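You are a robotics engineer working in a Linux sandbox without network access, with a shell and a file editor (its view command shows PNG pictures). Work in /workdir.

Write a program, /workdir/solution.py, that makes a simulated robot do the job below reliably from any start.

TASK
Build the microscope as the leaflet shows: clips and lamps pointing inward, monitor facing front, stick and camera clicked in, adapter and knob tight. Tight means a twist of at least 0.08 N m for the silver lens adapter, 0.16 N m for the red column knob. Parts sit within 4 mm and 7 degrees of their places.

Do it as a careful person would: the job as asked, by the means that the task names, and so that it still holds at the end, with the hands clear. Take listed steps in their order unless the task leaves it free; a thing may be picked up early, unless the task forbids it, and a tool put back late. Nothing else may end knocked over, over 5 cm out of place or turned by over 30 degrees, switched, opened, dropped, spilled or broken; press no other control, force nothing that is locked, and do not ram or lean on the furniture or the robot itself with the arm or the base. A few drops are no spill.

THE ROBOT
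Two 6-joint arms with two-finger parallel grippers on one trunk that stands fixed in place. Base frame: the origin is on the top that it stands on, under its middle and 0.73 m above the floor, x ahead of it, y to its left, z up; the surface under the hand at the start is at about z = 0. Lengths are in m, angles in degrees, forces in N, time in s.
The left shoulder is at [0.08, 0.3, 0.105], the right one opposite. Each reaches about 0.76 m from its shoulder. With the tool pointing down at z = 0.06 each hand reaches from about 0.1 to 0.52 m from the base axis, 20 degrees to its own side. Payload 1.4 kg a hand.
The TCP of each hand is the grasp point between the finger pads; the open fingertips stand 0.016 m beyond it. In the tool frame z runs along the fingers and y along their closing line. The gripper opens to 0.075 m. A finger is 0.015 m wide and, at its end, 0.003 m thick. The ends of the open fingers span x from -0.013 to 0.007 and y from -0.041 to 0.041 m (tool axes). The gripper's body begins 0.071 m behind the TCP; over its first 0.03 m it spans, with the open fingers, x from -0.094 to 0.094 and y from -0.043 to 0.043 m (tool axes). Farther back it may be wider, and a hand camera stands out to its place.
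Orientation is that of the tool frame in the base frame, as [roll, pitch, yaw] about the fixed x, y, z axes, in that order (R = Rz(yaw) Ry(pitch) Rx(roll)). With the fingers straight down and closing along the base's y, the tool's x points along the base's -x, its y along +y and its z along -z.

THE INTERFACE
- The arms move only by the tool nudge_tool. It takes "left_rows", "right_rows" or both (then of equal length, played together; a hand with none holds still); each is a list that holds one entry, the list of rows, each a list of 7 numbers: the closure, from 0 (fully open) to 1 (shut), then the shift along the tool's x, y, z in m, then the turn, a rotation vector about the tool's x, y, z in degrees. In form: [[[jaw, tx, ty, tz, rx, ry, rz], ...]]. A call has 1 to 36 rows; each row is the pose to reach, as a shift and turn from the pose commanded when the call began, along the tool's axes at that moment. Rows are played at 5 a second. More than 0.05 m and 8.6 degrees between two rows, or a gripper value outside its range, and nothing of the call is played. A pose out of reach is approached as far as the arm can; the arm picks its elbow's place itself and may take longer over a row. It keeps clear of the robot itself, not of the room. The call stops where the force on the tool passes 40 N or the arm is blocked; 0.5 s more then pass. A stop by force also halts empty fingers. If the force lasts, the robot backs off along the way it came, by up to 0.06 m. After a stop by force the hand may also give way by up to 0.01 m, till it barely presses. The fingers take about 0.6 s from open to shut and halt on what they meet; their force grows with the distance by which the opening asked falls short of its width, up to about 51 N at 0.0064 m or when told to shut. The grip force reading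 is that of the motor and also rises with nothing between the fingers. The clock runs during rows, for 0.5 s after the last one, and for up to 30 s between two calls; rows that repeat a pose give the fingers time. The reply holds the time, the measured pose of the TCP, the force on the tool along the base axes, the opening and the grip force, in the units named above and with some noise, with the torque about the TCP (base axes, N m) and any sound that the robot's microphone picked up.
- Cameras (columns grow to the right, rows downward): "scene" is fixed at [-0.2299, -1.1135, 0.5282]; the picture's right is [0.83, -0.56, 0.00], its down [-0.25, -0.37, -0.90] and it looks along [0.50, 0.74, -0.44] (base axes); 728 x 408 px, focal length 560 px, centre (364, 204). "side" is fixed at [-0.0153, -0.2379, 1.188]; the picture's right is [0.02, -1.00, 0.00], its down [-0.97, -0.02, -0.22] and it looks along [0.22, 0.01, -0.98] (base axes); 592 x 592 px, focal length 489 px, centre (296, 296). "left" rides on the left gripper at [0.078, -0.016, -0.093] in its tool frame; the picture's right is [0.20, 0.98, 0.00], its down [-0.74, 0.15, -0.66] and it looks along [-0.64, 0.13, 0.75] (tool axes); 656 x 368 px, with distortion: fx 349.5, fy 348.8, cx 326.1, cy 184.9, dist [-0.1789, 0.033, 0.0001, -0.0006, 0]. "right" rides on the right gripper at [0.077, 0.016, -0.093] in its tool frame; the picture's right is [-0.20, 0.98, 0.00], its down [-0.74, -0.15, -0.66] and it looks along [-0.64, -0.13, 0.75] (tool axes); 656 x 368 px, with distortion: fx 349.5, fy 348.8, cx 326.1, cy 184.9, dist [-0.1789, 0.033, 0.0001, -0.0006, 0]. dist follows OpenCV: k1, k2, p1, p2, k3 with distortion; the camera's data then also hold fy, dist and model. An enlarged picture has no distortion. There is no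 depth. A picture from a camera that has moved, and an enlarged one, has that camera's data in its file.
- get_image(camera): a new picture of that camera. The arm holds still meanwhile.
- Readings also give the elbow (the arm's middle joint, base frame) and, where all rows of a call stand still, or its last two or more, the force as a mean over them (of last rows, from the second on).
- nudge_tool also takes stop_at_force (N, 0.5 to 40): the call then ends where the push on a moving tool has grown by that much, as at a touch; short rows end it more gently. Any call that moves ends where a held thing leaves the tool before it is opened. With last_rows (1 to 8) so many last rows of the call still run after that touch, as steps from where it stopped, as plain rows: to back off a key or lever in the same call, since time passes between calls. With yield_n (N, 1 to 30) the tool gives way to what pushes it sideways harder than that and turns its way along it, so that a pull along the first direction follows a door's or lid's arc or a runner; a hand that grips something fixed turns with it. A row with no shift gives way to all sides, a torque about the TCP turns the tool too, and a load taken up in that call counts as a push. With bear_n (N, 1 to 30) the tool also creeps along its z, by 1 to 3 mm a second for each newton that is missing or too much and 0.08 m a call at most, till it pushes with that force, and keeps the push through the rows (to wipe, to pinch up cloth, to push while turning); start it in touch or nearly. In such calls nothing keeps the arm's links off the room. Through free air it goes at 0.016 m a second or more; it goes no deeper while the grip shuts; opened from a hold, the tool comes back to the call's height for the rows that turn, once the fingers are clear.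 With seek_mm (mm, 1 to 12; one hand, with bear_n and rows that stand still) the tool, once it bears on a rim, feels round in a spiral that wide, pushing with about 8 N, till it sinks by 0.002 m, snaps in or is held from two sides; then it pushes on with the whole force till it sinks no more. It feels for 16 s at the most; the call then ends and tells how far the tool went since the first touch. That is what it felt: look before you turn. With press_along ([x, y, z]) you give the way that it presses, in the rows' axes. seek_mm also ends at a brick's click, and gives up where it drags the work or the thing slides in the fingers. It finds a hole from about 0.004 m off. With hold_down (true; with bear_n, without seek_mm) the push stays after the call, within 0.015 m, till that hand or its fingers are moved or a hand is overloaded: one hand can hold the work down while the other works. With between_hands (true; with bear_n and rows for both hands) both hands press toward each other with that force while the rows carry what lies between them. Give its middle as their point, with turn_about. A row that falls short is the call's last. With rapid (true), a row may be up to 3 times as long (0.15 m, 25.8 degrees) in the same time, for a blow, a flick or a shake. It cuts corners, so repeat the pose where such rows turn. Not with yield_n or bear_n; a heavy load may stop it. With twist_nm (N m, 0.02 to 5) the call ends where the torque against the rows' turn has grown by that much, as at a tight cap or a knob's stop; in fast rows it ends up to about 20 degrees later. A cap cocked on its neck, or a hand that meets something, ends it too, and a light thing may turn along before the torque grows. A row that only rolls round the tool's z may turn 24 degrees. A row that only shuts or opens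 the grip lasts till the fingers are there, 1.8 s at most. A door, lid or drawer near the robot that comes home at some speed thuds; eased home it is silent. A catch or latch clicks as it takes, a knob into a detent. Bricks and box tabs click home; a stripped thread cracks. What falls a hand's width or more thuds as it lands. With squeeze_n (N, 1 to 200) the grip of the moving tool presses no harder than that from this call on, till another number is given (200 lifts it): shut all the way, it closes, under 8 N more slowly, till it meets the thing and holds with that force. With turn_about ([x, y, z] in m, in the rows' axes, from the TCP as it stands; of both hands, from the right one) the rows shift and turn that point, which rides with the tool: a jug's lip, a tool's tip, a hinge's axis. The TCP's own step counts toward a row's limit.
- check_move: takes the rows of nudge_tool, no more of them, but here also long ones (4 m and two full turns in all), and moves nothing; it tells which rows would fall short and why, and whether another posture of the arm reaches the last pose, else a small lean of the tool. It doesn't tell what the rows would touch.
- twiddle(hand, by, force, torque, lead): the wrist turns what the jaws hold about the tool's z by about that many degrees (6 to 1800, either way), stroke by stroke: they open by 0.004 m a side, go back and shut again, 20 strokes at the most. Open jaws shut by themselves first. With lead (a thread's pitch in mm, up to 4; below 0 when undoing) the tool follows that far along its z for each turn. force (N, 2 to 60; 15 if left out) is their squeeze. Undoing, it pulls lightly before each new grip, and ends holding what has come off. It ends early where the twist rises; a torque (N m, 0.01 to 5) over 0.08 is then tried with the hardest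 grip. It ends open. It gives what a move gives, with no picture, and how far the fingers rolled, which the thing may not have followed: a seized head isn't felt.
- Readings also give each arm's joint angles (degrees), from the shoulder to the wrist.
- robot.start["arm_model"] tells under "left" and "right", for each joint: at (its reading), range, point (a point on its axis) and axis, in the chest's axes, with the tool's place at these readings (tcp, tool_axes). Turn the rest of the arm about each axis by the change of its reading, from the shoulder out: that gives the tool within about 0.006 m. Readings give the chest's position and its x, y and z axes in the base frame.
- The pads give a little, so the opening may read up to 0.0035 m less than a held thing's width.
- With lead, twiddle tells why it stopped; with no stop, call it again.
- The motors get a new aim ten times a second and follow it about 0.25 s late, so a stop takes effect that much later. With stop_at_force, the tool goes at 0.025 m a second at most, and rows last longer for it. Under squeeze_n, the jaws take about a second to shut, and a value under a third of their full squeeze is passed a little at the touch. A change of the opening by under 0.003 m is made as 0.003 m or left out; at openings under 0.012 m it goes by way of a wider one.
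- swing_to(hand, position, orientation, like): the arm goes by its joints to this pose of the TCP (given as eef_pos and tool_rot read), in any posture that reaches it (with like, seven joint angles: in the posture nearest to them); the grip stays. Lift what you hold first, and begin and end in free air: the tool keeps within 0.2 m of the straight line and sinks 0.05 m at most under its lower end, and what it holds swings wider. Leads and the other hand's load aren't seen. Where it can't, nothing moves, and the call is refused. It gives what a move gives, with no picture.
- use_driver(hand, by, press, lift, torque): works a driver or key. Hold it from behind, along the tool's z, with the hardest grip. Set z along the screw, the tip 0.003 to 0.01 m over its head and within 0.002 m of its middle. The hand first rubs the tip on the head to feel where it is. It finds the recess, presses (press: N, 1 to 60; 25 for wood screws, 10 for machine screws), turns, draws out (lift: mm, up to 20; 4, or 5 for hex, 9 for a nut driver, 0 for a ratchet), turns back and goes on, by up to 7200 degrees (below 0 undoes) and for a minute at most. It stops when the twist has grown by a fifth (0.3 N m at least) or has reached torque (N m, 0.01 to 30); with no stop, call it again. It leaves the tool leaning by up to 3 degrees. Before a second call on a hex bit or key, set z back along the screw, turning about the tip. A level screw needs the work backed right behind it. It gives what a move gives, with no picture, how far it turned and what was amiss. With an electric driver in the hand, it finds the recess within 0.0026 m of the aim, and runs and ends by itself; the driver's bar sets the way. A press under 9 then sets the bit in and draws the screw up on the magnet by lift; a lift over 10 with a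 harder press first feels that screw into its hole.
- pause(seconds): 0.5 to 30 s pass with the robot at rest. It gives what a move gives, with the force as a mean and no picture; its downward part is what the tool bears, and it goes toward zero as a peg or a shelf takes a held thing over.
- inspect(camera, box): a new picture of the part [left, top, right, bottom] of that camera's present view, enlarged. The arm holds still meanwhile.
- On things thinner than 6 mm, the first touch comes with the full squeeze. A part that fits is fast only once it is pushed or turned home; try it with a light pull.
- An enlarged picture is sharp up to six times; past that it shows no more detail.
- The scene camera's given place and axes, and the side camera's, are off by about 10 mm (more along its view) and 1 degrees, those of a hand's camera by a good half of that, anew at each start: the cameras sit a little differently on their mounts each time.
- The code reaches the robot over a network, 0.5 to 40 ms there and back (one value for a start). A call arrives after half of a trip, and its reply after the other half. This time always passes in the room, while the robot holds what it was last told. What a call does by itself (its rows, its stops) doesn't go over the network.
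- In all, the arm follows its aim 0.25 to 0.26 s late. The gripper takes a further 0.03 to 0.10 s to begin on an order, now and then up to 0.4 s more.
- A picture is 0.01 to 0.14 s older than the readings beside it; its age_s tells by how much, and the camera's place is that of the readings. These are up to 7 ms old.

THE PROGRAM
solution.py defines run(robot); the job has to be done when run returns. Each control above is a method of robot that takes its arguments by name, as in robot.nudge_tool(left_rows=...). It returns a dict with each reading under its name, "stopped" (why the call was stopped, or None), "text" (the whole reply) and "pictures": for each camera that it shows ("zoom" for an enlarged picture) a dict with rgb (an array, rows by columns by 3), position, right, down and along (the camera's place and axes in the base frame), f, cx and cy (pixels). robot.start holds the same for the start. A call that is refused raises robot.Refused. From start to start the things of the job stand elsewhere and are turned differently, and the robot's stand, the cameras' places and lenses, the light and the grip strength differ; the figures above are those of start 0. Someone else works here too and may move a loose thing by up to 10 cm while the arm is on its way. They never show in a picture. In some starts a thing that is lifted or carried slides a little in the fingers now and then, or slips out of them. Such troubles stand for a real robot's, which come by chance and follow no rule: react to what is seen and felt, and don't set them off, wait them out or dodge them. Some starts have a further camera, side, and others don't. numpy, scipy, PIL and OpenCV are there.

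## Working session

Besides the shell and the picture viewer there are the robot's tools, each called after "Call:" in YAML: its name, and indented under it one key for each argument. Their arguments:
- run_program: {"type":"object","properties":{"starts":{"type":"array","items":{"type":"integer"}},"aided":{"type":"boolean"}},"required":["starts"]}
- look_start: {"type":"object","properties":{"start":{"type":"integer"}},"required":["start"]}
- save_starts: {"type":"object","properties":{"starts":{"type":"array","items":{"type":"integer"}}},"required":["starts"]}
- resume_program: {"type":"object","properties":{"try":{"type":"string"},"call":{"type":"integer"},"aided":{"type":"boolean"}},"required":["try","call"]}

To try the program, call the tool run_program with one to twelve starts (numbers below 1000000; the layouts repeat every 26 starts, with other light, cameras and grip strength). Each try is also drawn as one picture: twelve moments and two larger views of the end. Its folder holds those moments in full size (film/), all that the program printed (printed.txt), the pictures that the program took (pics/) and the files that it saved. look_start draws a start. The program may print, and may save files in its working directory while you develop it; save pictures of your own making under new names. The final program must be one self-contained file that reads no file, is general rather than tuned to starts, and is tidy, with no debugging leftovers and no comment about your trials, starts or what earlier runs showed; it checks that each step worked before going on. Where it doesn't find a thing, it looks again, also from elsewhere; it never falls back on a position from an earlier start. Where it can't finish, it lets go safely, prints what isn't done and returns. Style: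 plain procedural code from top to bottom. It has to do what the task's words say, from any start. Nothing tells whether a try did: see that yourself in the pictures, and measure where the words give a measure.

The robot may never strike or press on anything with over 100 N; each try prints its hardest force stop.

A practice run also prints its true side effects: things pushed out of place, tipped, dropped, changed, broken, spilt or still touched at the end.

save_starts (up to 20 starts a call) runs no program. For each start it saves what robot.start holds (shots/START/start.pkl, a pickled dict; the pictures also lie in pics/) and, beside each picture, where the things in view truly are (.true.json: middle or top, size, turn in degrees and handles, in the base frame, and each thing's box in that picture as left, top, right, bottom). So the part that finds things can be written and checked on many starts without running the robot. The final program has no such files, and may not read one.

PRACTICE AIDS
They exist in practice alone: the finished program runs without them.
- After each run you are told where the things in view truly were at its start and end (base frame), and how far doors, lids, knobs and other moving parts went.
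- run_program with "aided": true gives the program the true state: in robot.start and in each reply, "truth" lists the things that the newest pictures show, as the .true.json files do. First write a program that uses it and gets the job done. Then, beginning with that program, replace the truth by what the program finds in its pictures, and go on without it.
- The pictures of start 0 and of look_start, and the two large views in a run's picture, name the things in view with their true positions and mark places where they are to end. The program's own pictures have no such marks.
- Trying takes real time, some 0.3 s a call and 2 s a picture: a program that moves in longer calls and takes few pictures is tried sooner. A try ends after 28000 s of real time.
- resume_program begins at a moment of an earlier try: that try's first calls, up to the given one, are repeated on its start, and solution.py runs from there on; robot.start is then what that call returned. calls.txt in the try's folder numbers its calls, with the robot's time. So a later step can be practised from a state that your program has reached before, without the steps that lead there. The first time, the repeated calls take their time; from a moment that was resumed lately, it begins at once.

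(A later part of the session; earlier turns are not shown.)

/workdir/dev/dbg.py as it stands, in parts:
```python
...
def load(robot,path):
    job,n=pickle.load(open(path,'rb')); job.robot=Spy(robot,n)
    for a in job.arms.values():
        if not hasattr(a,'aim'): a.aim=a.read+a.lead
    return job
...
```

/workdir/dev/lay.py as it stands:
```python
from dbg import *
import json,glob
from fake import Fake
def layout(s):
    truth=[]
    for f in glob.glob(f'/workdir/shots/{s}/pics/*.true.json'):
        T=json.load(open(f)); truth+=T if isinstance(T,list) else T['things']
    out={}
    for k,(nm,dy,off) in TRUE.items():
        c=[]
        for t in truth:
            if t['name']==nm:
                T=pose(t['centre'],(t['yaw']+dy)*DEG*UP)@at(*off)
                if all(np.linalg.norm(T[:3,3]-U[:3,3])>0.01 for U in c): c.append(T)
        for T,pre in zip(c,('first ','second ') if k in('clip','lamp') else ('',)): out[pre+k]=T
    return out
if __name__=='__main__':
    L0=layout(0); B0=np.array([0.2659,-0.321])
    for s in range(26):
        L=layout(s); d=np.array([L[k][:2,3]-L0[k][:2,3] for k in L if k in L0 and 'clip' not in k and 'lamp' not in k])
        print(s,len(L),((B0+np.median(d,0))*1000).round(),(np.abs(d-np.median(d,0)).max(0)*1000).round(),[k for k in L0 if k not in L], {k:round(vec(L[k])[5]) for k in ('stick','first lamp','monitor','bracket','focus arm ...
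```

```bash
cd /workdir; cat src/90_hands.py src/95_build.py; cat dev/dbg.py
```

```text
# ---------------------------------------------------------------------------------------------------
# Taking parts, passing them on and putting them down
# ---------------------------------------------------------------------------------------------------

def doubt(arm, guess, shift, turn):
    """Covariance of a pose from its own deviations and from those of the camera that looks at it."""
    return spread(shift, turn) + spread(1.5, 0.35, inv(guess) @ camera_pose(arm, arm.joints))


def sight(arm, name, guess, cover):
    """The pose of a thing in a new picture, and the share of its edges met."""
    return measure(photograph(arm, apply(guess, shape_of(name).corners)), name, guess, cover)[:2]


def backed(T, distance):
    return T @ pose(-distance * UP)


def come_in(arm, name, place, grip, width, shift, turn):
    """Brings the open hand round a part, looking at it on the way."""
    def aim(back):
        return backed(above_floor(place @ grip, apply(place, shape_of(name).corners)[:, 2].min()), back)

    set_jaw(arm, width + WIDER)
    joints = joints_for(arm, np.array([aim(back) for back in (0.1, 0.07, 0.035)]))
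    usable = joint_room(arm, joints) > 0
    usable[usable] = room_at(arm, joints[usable]) > 4 * MM
    travel(arm, joints[0 if usable.all() else 1 if usable[1:].all() else 2])
    for back in (0.035, 0):
        place, score = sight(arm, name, place, doubt(arm, place, shift, turn))
        if score < 0.3:
            raise Trouble(f"the {name} is not where it was")
        glide(arm, aim(back), within=None if back else 1.2)


def close_on(arm, name, grip, width):
    set_jaw(arm, 0)
    if not width - 4.5 < arm.opening < width + 2:
        raise Trouble(f"the {name} is not between the fingers")
    arm.load = Record(name=name, grip=grip, width=width, pose=inv(grip))
    see_load(arm)


def see_load(arm):
    """Finds how the part sits in the fingers. It can only slide along their faces."""
    load = arm.load
    if arm.opening < load.width - 4.5:
        raise Trouble(f"the {load.name} slipped out")
    guess = from_vector(to_vector(load.pose @ load.grip) * (1, 0, 1, 0, 1, 0)) @ inv(load.grip)
    pic = photograph(arm, apply(tool(arm) @ guess, 1.15 * shape_of(load.name).corners))
    fits = [measure(pic, load.name, tool(arm) @ guess, spread((slide, 0.4, slide), (0.4, turn, 0.4), inv(guess) @ pose(PAD)))
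            for slide, turn in ((2.5, 3), (5, 12))]
    T, score, _ = fits[fits[1][1] > 1.2 * fits[0][1]]
    if score < 0.25:
        raise Trouble(f"the {load.name} is not seen in the fingers")
    load.pose = inv(tool(arm)) @ T
    arm.job.places[load.name] = T


def let_go(arm):
    """Opens the fingers and draws them back."""
    load, arm.load = arm.load, None
    arm.job.places[load.name] = tool(arm) @ load.pose
    set_jaw(arm, load.width + LOOSER)
    glide(arm, backed(tool(arm), 0.035))


def take(job, name, plan):
    arm = plan.arm
    make_room(arm)
    come_in(arm, name, plan.place, plan.grip, plan.width, (3, 3, 1), (0.3, 0.3, 3))
    close_on(arm, name, plan.grip, plan.width)
    job.taken.append(name)
    glide(arm, raised(tool(arm), 0.03), step=0.005)
    see_load(arm)


def hand_over(giver, receiver):
    name, taker = giver.load.name, receiver.arm
    travel(giver, joints_for(giver, receiver.place @ inv(giver.load.pose)))
    see_load(giver)
    come_in(taker, name, giver.job.places[name], receiver.grip, receiver.width, 2.5, 1)
    close_on(taker, name, receiver.grip, receiver.width)
    let_go(giver)
    see_load(taker)
    park(giver)


def press(arm, force):
    """Pushes the held part straight down with a force; with none, the arm relaxes where it is."""
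    lean = lean_for(arm, arm.joints, (tool(arm) @ arm.load.pose)[:3, 3], -force * UP)
    return play(arm, [arm.joints] * 4, np.linspace(arm.aim - arm.read, lean, 5)[1:])


def put_down(arm, rest):
    travel(arm, joints_for(arm, raised(rest, 0.03) @ inv(arm.load.pose)))
    see_load(arm)
    glide(arm, raised(rest, 3 * MM) @ inv(arm.load.pose))
    press(arm, 3)
    press(arm, 0)
    let_go(arm)


# ---------------------------------------------------------------------------------------------------
# Putting parts in
# ---------------------------------------------------------------------------------------------------

def see_seat(arm, parent, seat):
    """The seat's pose as the hand's camera finds it from here."""
    guess = arm.job.places[parent]
    near = apply(guess @ seat, 0.08 * np.array(list(product((-1, 1), repeat=3))))
    pic = photograph(arm, np.vstack([near, apply(guess, shape_of(parent).corners)]))
    T, score, _ = measure(pic, parent, guess, doubt(arm, guess, 0.5, 0.1 if parent == "base" else 0.7))
    return (T if score > 0.3 else guess) @ seat


def line_up(arm, parent, seat, height):
    """Holds the part at a height over its seat, correcting by sight. Gives the seat's pose."""
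    for _ in range(4):
        see_load(arm)
        goal = see_seat(arm, parent, seat)
        aim = raised(goal, height) @ inv(arm.load.pose)
        miss = to_vector(inv(raised(goal, height)) @ tool(arm) @ arm.load.pose)
        if np.linalg.norm(miss * [1, 1, 0.5, 0.06, 0.06, 0.06]) < 2.5 * MM:
            break
        glide(arm, aim, within=1.2)
    return goal


def height_over(arm, goal):
    return (inv(goal) @ tool(arm) @ arm.load.pose)[2, 3]


def wipe(arm, goal, reach, push):
    """Wipes the part to and fro over its seat under a light push, each time in another direction, so that it drops in."""
    count = np.arange(1, 19)
    angles = arm.job.rng.uniform(0, np.pi) + count * np.pi / len(count)
    ways = np.sin(count * np.pi / 3)[:, None] * np.c_[np.cos(angles), np.sin(angles), 0 * angles]
    places = raised(goal, height_over(arm, goal)) @ pose(reach * ways, np.outer(np.sin(1.3 * count), DEG * UP))
    path = joints_for(arm, places @ inv(arm.load.pose))
    play(arm, path, lean_for(arm, path, places[0, :3, 3], 1.2 * ways - push * UP))


def best_turn(arm, goal, depth, stroke):
    """The turn of the held part in its seat that suits the arm best."""
    turns = symmetries(arm.load.name)
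    costs = strain_at_goal(arm, goal @ turns, inv(arm.load.pose)[None], np.array([arm.load.width]), depth, stroke, obstacles(arm))
    return turns[costs[:, 0].argmin()]


def move_to_height(arm, goal, height, **options):
    """Moves the part straight up or down to a height over its seat."""
    return play(arm, straight_line(arm, raised(tool(arm), height - height_over(arm, goal)), 0.004), **options)


def engage(arm, step, goal, leeway):
    """Feels for the seat with the part's end. Tells whether it has dropped in."""
    play(arm, straight_line(arm, raised(goal, step.depth - 2 * MM) @ inv(arm.load.pose), 0.002))
    for reach in (2, 2.7, 3.4):
        wipe(arm, goal, reach * MM, 2.5)
        press(arm, 6)
        if height_over(arm, goal) < step.depth - step.free + leeway:
            return True
        press(arm, 1)
    return False


def slide_home(arm, goal):
    """Lowers the part until it rests on its seat, working it free where it sticks. Tells whether it got there."""
    for _ in range(4):
        move_to_height(arm, goal, -1.5 * MM, stop_at_force=12)
        press(arm, 4)
        if height_over(arm, goal) < 2 * MM:
            return True
        wipe(arm, goal, 1.5 * MM, 4)
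    return False


def click_in(arm):
    """Pushes harder and harder until a click is heard, unless the part skids away. Tells whether it clicked."""
    start = tool(arm)
    for force in range(10, 35, 4):
        if press(arm, force).get("heard"):
            return True
        if np.linalg.norm((tool(arm) - start)[:2, 3]) > (3 + 0.3 * force) * MM:
            break
    return False


def stroke_range(arm, joints_at):
    """The widest stretch of turns, round the present one, that the arm has room for."""
    yaws = np.arange(-75, 76, 5)
    joints = joints_at(yaws)
    good = joint_room(arm, joints) > 3 * DEG
    good[good] = clearance(arm, joints[good], arm.load.width + LOOSER, obstacles(arm)) > 3 * MM
    blocked = np.r_[-80, yaws[~good], 80]
    return blocked[blocked > 0].min() - 5, blocked[blocked < 0].max() + 5


def twist_of(reply, arm, axis):
    """The clockwise twist that the hand puts on a part."""
    lever = (tool(arm) - axis)[:3, 3]
    return (reply[arm.hand + "_wrist_torque"] + np.cross(lever, reply[arm.hand + "_contact_force"])) @ axis[:3, 2]


def screw(arm, step, goal):
    """Runs a part down its thread stroke by stroke, until the twist has grown by as much as is wanted."""
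    whole, wanted, push = step.thread
    grip, start = inv(arm.load.pose), (inv(goal) @ tool(arm) @ arm.load.pose)[:3, 3]
    yaw, turned, running, ending = 0, 0, [], []

    def joints_at(yaws):
        place = start * (1, 1, max(0, 1 - turned / whole))
        return joints_for(arm, goal @ pose(place, np.outer(yaws, DEG * UP)) @ grip)

    first, last = stroke_range(arm, joints_at)
    while turned < whole + 900:
        if yaw <= last:
            press(arm, 0)
            set_jaw(arm, arm.load.width + LOOSER)
            play_freely(arm, joints_at(np.linspace(yaw, first, 15)))
            set_jaw(arm, 0)
            yaw = first
        late = turned > whole - 300
        slice_ = min(yaw - last, 8 if late else 40)
        path = joints_at(np.linspace(yaw, yaw - slice_, 2 + slice_ // 5)[1:])
        reply = play(arm, path, lean_for(arm, path, goal[:3, 3], -UP * (push if late else 3)))
        yaw, turned = yaw - slice_, turned + slice_
        (ending if late else running).append(twist_of(reply, arm, goal))
        if len(ending) >= 3 and np.mean(ending[-3:]) > np.median(running) + wanted:
            return True
    return False


def insert(arm, step):
    """Puts the held part into its seat and lets go of it. Gives the seat, turned as the part is."""
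    parent = arm.job.places[step.parent]
    seat = step.seat @ best_turn(arm, parent @ step.seat, step.depth, step.stroke)
    travel(arm, joints_for(arm, raised(parent @ seat, step.depth + 5 * MM) @ inv(arm.load.pose)))
    for attempt in range(6):
        goal = line_up(arm, step.parent, seat, step.depth + 3 * MM)
        home = engage(arm, step, goal, 0.3 * MM * attempt)
        home = home and (screw(arm, step, goal) if step.thread else click_in(arm) if step.clicks else slide_home(arm, goal))
        press(arm, 0)
        if home:
            let_go(arm)
            return seat
        move_to_height(arm, goal, step.depth + 5 * MM, stop_at_force=12)
    raise Trouble(f"the {arm.load.name} does not go in")
# ---------------------------------------------------------------------------------------------------
# The build
# ---------------------------------------------------------------------------------------------------

def fetch(job, step):
    """Gets a part of this kind into a hand that can put it in. Gives that arm."""
    kind, goal, depth, stroke = step.kind, job.places[step.parent] @ step.seat, step.depth, step.stroke
    for _ in range(4):
        names = [name for name in job.places if kind_of(name) == kind and name not in job.done]
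        plan, name = min(((plan_moves(job, name, goal, depth, stroke), name) for name in names), key=lambda p: p[0].cost)
        if np.isinf(plan.cost):
            break
        try:
            take(job, name, plan)
        except Trouble as trouble:
            print(trouble)
            rise(plan.arm, 0.2)
            find_again(job, name)
            continue
        if plan.rest is not None:
            put_down(plan.arm, plan.rest)
        elif plan.receiver:
            hand_over(plan.arm, plan.receiver)
            return plan.receiver.arm
        else:
            return plan.arm
    raise Trouble(f"no grasp leads the {kind} to its seat")
"""dev helpers: logging hooks, drawing, state save/restore"""
import os; os.environ.setdefault('OPENBLAS_NUM_THREADS','1'); os.environ.setdefault('OMP_NUM_THREADS','1')
import sys,time,pickle,copy,traceback
sys.path.insert(0,'/workdir/dev')
import micro as m
from micro import *
from mont import mont
np.set_printoptions(precision=3,suppress=True,linewidth=170)
cv2.setNumThreads(1)
def vec(T): return (to_vector(T)*[1000,1000,1000,1/DEG,1/DEG,1/DEG]).round(2)
def draw(pic,items,scale=1.0,text=''):
    im=np.clip(pic.soft[...,::-1],0,255).astype(np.uint8); g=np.log(0.5)/np.log(max(0.1,min(0.5,im.mean()/255))); im=(255*(im/255.)**g).astype(np.uint8)
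    im=cv2.resize(im,None,fx=scale,fy=scale,interpolation=cv2.INTER_CUBIC)
    for S,T,others,col in items:
        P,n=visible_edges(pic,S,T,others)
        for x,y in (project(pic,apply(T,P))+0.5)*scale-0.5: cv2.circle(im,(int(x*8),int(y*8)),7,col,-1,cv2.LINE_AA,3)
    cv2.putText(im,text,(4,im.shape[0]-8),0,0.55,(255,0,255),2)
    return im
class Spy:
    def __init__(s,robot,n=0): s._r=robot; s.n=n; s.start=robot.start; s.Refused=robot.Refused; s.last=robot.start; s.truth=robot.start.get('truth'); s.spent=0; s.log=[]; s.zoom=None
    def __getattr__(s,k):
        f=getattr(s._r,k)
        def g(**kw):
            t=time.time(); r=f(**kw); s.spent+=time.time()-t; s.n+=1; s.last=r if k not in('inspect','get_image','check_move') else s.last
            if r.get('truth'): s.truth=r['truth']
            if 'zoom' in (r.get('pictures') or {}): s.zoom=r['pictures']['zoom']
            s.log.append((s.n,k,kw,{a:b for a,b in r.items() if a not in('pictures','arm_model')}))
            extra=[l for l in r.get('text','').split('\n') if l and not l.startswith(('time_s','left_','right_','chest','left joints allow','right joints allow')) and k!='inspect']
            if (r.get('stopped') or extra) and k!='get_image': print(f'   [{s.n}]',str(r.get('stopped') or '').replace('; the commanded pose is now the measured one',''),*extra)
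            return r
        return g
def save(job,name):
    r=job.robot; job.robot=None; pickle.dump((job,r.n),open(name+'.pkl','wb')); job.robot=r; print(f'[{r.n}] saved {name}')
def load(robot,path):
    job,n=pickle.load(open(path,'rb')); job.robot=Spy(robot,n)
    for a in job.arms.values():
        if not hasattr(a,'aim'): a.aim=a.read+a.lead
    return job
def slim(pic):
    p=copy.copy(pic); p.maps={}; p.soft=pic.soft.round().astype(np.uint8); p.hand=pic.arm.hand; p.arm=None; return p
PICS=[]; T0=time.time(); OUT=sys.stdout
def tolog(): sys.stdout=open('log.txt','w',buffering=1)
def say(*a): print(*a); print(*a,file=OUT)
def revive(run,state='surveyed'):
    job,n=pickle.load(open(f'/workdir/runs/{run}/{state}.pkl','rb')); P=pickle.load(open(f'/workdir/runs/{run}/pics.pkl','rb'))
    for p in P: p.soft=p.soft.astype(np.float32); p.arm=job.arms[p.hand]
    if len(job.calibration)<51:
        for a in job.arms.values(): a.stated=SimpleNamespace(foot=pose(SHOULDERS[a.hand]),mount=a.stated_mount); a.foot=a.stated.foot
        job.calibration=np.zeros(51); job.taken=[]
        for _ in range(3): calibrate(job)
        for p in P: p.pose=camera_pose(p.arm,true_joints(p.arm,p.read))
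    return job,P

def hook(pictures=True):
    os.makedirs('fits',exist_ok=True)
    fit0,photo0,measure0=m.fit,m.photograph,m.measure
    def photo(arm,points):
        pic=photo0(arm,points); pic.n=arm.job.robot.n; pic.truth=arm.job.robot.truth; pic.load=copy.copy(arm.load); pic.places=dict(arm.job.places); pic.mount=arm.mount; PICS.append(slim(pic)); return pic
    def meas(pic,name,guess,cover):
        T,score,info=measure0(pic,name,guess,cover); d=vec(inv(guess)@T)
        if not getattr(m,'QUIET',False):
            print(f'   [{pic.n}] {pic.arm.hand[0]} {name} {score:.2f} d={d.round(1)}',versus(pic.truth,name,T))
            if pictures:
                o=occluders(pic,name,T); cv2.imwrite(f'fits/{pic.n:04d}_{name.replace(" ","_")}.jpg',draw(pic,[(shape_of(name),inv(pic.pose)@T,o,(0,255,255))],1,f'{pic.n} {name} {score:.2f}'))
        return T,score,info
    m.photograph,m.measure=photo,meas
def finish(job):
    pickle.dump(PICS,open('pics.pkl','wb')); pickle.dump(job.robot.log,open('log.pkl','wb'))
    say('real s',round(time.time()-T0),'in calls',round(job.robot.spent),'cpu',round(time.process_time()),'MB',__import__('resource').getrusage(0).ru_maxrss//1024)
TRUE={'plate':('blue stage plate',0,(0,0,-5)),'clip':('stage clip',0,(-11.4,0,-7)),'long sleeve':('long column sleeve',0,(0,0,-39)),'short sleeve':('short column sleeve',0,(0,0,-23)),
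 'focus arm':('focus arm',90,(49.7,0,-14)),'bracket':('grey monitor bracket',0,(-64.5,0,-11)),'lamp':('spot lamp',0,(-10.5,0,-33)),'stick':('red memory stick',90,(0,0,-13)),
 'lens':('zoom lens',0,(0,0,-46)),'adapter':('silver lens adapter',0,(0,0,-12)),'camera':('blue camera',0,(0,0,-21)),'knob':('red column knob',0,(0,0,-9)),'monitor':('small monitor',90,(0,0,-40))}
def true_pose(truth,name,near):
    k=kind_of(name)
    if k not in TRUE or not truth: return None
    n,dy,off=TRUE[k]; c=[pose(t['centre'],(t['yaw']+dy)*DEG*UP)@at(*off) for t in truth if t['name']==n]
    return min(c,key=lambda T:np.linalg.norm(T[:3,3]-near[:3,3]),default=None)
def versus(truth,name,T):
    W=true_pose(truth,name,T)
    if W is None: return ''
    k=kind_of(name); sym=PARTS[k].turn; d=vec(pose(T[:3,3]-W[:3,3])@pose(turn=to_vector(T@inv(W))[3:]))
    yaw=(np.degrees(np.arctan2(T[1,0],T[0,0])-np.arctan2(W[1,0],W[0,0]))+sym/2)%sym-sym/2 if sym else 0
    return f'err={d[:3].round(1)} tilt={np.degrees(T[:2,2]).round(1)} yaw={yaw:.1f}'
def all_truth(P):
    out={}
    for p in P:
        for t in p.truth or []: out[(t['name'],round(t['centre'][0],2),round(t['centre'][1],2))]=t
    return list(out.values())
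def state(arm,tag=''):
    r=arm.job.robot.last; h=arm.hand
    print(f'   [{arm.job.robot.n}] {tag} {h[0]} tool',vec(tool(arm))[:3],'q',(arm.joints/DEG).round(0),'F',r[h+'_contact_force'],'M',r[h+'_wrist_torque'],'open',round(arm.opening,1),'t',r['time_s'])
def snap(job,tag,cam='scene',box=None):
    r=job.robot.inspect(camera=cam,box=box)['pictures']['zoom'] if box else job.robot.get_image(camera=cam)['pictures'][cam]
    cv2.imwrite(f'fits/{job.robot.n:04d}_{tag}.jpg',np.asarray(r['rgb'])[...,::-1])
def trace(*names):
    for n in names:
        def wrap(f,n=n):
            def g(*a,**k):
                t=time.time(); r=f(*a,**k); arm=next((x for x in a if hasattr(x,'hand')),None)
                if arm: state(arm,n)
                return r
            return g
        setattr(m,n,wrap(getattr(m,n)))
def words(p):
    tilt=lambda g:np.degrees(np.arctan2(g[2,0],-g[2,2]))
    return f'{p.cost:.2f} {p.arm.hand[0]}{-tilt(p.grip):+.0f}'+(f'~{p.twist}' if p.twist else '')+('' if not p.move else f'>{p.move.taker.hand[0]}{-tilt(p.move.grip):+.0f}' if p.move.taker else '_')
def steps(job,first,last):
    for i,step in list(enumerate(LEAFLET))[first:last]:
        print('=====',step.kind)
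        arm=next((a for a in job.arms.values() if a.load),None) or m.fetch(job,step); name=arm.load.name
        save(job,f'held{i}')
        seat=m.insert(arm,step); job.done.append(name); seat=seat@step.sag
        T,s=m.sight(arm,name,job.places[step.parent]@seat,spread(1.5,1)); say(job.robot.n,step.kind,'after',round(s,2),vec(inv(m.see_seat(arm,step.parent,seat))@T).round(1),versus(job.robot.truth,name,job.places[step.parent]@seat))
        job.places[name]=job.places[step.parent]@seat
        save(job,f'done{i}')
def rel(arm,goal): return vec(pose(-goal[:3,3])@tool(arm)@arm.load.pose@inv(pose(turn=to_vector(goal)[3:]))).round(1)
def trace_in():
    s0,h0,e0=m.wipe,m.move_to_height,m.engage
    def sw(arm,goal,*a,**k): s0(arm,goal,*a,**k); print(f'   [{arm.job.robot.n}] wiped',rel(arm,goal),arm.job.robot.last[arm.hand+'_contact_force'],'q',(arm.joints/DEG).round(0))
    def mh(arm,goal,h,**k): r=h0(arm,goal,h,**k); print(f'   [{arm.job.robot.n}] to {h/MM:.1f}',rel(arm,goal),arm.job.robot.last[arm.hand+'_contact_force']); return r
    def en(arm,step,goal,l): r=e0(arm,step,goal,l); print(f'   [{arm.job.robot.n}] engage {r}',rel(arm,raised(goal,step.depth))); return r
    m.wipe,m.move_to_height,m.engage=sw,mh,en
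    p0=m.take
    def tk(job,name,plan): print('   plan',name,words(plan)); return p0(job,name,plan)
    m.take=tk; trace('close_on'); pr0=m.press
    def pr(arm,f):
        r=pr0(arm,f)
        if f>6: state(arm,f'press {f}')
        return r
    m.press=pr
    w0=m.twist_of
    def tw(reply,arm,axis):
        v=w0(reply,arm,axis); print(f'   [{arm.job.robot.n}] twist {v:.3f}',rel(arm,axis),reply[arm.hand+'_contact_force'],*([tru(arm.job,arm.load.name)] if getattr(m,'TRU',0) else [])); return v
    m.twist_of=tw
def opening(job):
    for arm in job.arms.values(): rise(arm)
    for arm in job.arms.values():
        make_room(arm); find_mount(arm)
    find_base(job); say('base',vec(job.places['base']))
    m.QUIET=True; survey(job); m.QUIET=False
    truth=all_truth(PICS)
    for n,T in job.places.items(): print(n,vec(T),versus(truth,n,T))
    save(job,'surveyed')
def level_views(job,name,z,count=2,near=0.13,far=0.22,lo=62,hi=88):
    arm=job.arms['right']; target=job.places[name][:3,3]*(1,1,0)+z*MM*UP; set_jaw(arm,75); last=None
    around,slant,roll,distance,up,aside=job.rng.uniform((0,lo*DEG,0,near,8*DEG,-0.3),(2*np.pi,hi*DEG,2*np.pi,far,16*DEG,0.3),(40000,6)).T
    cam=(pose(target,np.outer(around,UP))@pose(turn=np.outer(slant,(0,1,0)))@pose(np.outer(distance,UP),np.outer(roll,UP))@FINGERS_DOWN@pose(turn=np.c_[-up,aside,0*up]))
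    q=joints_for(arm,cam@inv(arm.mount)); q=q[joint_room(arm,q)>4*DEG]; q=q[swing_is_safe(q)][:2500]; q=q[room_at(arm,q)>0.012]
    if len(q)==0: return say('no view',name)
    eye=camera_pose(arm,q)[:,:3,3]; way=(eye-target)/np.linalg.norm(eye-target,axis=1)[:,None]; merit=-way[:,2]
    for i in range(len(q)):
        line=np.linspace(eye[i],target,25)
        for o,T in job.places.items():
            if o not in(name,'holder','stand','fixtures','monitor' if name=='stand' else '') and distances(apply(inv(T),line),shape_of(o).solids).min()<0.015: merit[i]-=1
    for k in range(count):
        b=merit.argmax(); travel(arm,q[b]); pic=m.photograph(arm,apply(job.places[name],1.15*shape_of(name).corners)); PICS[-1].what=name; merit-=np.maximum(0,1-np.linalg.norm(way-way[b],axis=1))
def tru(job,*names):
    job.robot.get_image(camera='scene')
    return ' | '.join(f"{t['name'].split()[-1]} {np.array(t['centre'])*1000} yaw {t['yaw']} tilt {t['tilt']}" for n in names for t in job.robot.truth if n in t['name'])
```

```bash
cd /workdir; cat dev/p1.py dev/fake.py; cat solution.py | head -30; ls runs | tail -5; grep -h -o "heard[^,]*" -r runs/02[0-6]*/log.txt | sort | uniq -c | head; python3 - <<'E'
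import pickle,glob
for f in sorted(glob.glob('/workdir/runs/0[12]*/log.pkl'))[-12:]:
    try: L=pickle.load(open(f,'rb'))
    except Exception as e: print(f,e); continue
    for x in L:
        if len(x)==4 and x[3].get('heard'): print(f.split('/')[3],x[0],x[1],x[3]['heard'])
E
```

```text
from lay import *
BASES=pickle.load(open('/workdir/dev/bases.pkl','rb'))
def scene(s):
    job=begin(Spy(Fake(s))); del job.places['anything']; L=layout(s); job.places['base']=job.places['surroundings']=BASES[s]
    lamps=sorted((L['first lamp'],L['second lamp']),key=lambda T:T[1,3]); L['first lamp'],L['second lamp']=lamps
    job.places.update(L); job.places['holder']=lamps[0]@at(z=-18); job.places['stand']=L['monitor']@at(z=-5)
    for a in job.arms.values(): a.joints=PARKED[a.hand]
    return job
if __name__=='__main__':
  for s in map(int,sys.argv[1:]):
    job=scene(s); t=time.time(); line=f'{s:2d} '
    for st in LEAFLET:
        for name,k in shut_in(job):
            p=plan_moves(job,name,LEAFLET[k],places_after(job,k)); line+=f'[{name[:3]} {words(p)}]'
            if np.isfinite(p.cost): job.places[name]=p.move.place
        goal=job.places[st.parent]@st.seat
        p=min((plan_moves(job,n,st) for n in waiting(job,st)),key=lambda p:p.cost); name=p.name
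        line+=st.kind[:3]+(' '+words(p) if p.cost>0.25 else '')
        if p.move and not p.move.taker and np.isfinite(p.cost): job.places[name]=p.move.place; line+=' '+words(plan_moves(job,name,st))
        line+='|'; job.places[name]=goal; job.done.append(name)
    print(line,round(time.time()-t),__import__('resource').getrusage(0).ru_maxrss//1024,flush=True)
from dbg import *
class Fake:
    Refused=Exception
    def __init__(s,n):
        s.start=pickle.load(open(f'/workdir/shots/{n}/start.pkl','rb')); s.r=dict(s.start)
    def nudge_tool(s,**kw):
        for h in SHOULDERS:
            if h+'_rows' in kw:
                rows=np.array(kw[h+'_rows'][0]); T=pose(rows[:,1:4],rows[:,4:]*DEG); D=to_vector(inv(np.concatenate([[np.eye(4)],T[:-1]]))@T)
                assert len(rows)<=36 and np.linalg.norm(D[:,:3],axis=1).max()<0.05 and np.linalg.norm(D[:,3:],axis=1).max()<8.6*DEG,D
                T=read_pose(s.r,h)@T[-1]; s.r[h+'_eef_pos']=T[:3,3]; s.r[h+'_tool_rot']=Rotation.from_matrix(T[:3,:3]).as_euler('xyz',degrees=True); s.r[h+'_opening']=0.075*(1-rows[-1,0])
        return dict(s.r,text='')
if __name__=='__main__':
  for n in (0,1,5,20):
    job=begin(Spy(Fake(n))); t=time.time()
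    for arm in job.arms.values(): rise(arm)
    for arm in job.arms.values():
        make_room(arm); o=viewpoints(arm,np.array([0.35,0.1*np.sign(SHOULDERS[arm.hand][1]),0]),0.35,0.55); travel(arm,o[0]); print(len(o),time.time()-t)
    for y in (-0.25,0.1,-0.08):
        arm=nearer_arm(job,np.array([0.28,y,0])); print(arm.hand,len(viewpoints(arm,np.array([0.28,y,0]),0.3,0.48)))
    del job.places['anything']; job.places['base']=job.places['surroundings']=job.places['loose parts']=at(260,-310)
    for arm in job.arms.values():
        make_room(arm); o=viewpoints(arm,np.array([0.27,-0.31,0.04]),0.24,0.44); print(arm.hand,len(o),o.std(0)/DEG,time.time()-t)
        for q in o[:5]: travel(arm,q)
    print(time.time()-t,job.robot.n)
import sys; sys.path.insert(0,'/workdir/dev')
from dbg import *
def run(robot):
    job=begin(robot); arm=job.arms['left']; rng=np.random.default_rng(1); out=[]
    n=60000; r=rng.uniform(0.07,0.3,n); a=rng.uniform(-1.3,0.8,n)
    T=pose(np.c_[0.06+r*np.cos(a),0.3+r*np.sin(a),rng.uniform(0.015,0.2,n)],np.outer(a,UP))@pose(turn=np.c_[rng.normal(size=n)*0.4,rng.uniform(-1.1,0.9,n),np.zeros(n)])@FINGERS_DOWN@pose(turn=np.outer(rng.uniform(-1.9,1.9,n),UP))
    q=joints_for(arm,T); ok=(joint_room(arm,q)>2*DEG); q=q[ok]; q=q[swing_is_safe(arm,q)][:6000]
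    c,rad=placed_balls(arm,q,30); d=np.hypot(c[...,0]-0.06,c[...,1]-0.3); d=np.hypot(d,np.maximum(0,c[...,2]-0.11))-rad
    near=d[:,11:].min(1); q=q[(near>0.02)&(near<0.095)&((c[...,2]-rad).min(1)>0)][:500]
    T0=read_pose(robot.start,'left')
    for qq in q:
        v=to_vector(inv(T0)@tool_pose(arm,qq))
        try: t=robot.check_move(left_rows=[[[0.6,*v[:3],*v[3:]/DEG]]])['text']
        except robot.Refused as e: t='REFUSED '+str(e)
        out.append((qq,t))
    pickle.dump(out,open('checks.pkl','wb')); print(len(out))
023_start0
024_start0
025_start0
026_start0
027_start10
      1 heard: snap
017_start0 231 nudge_tool snap
023_start0 563 nudge_tool snap
```

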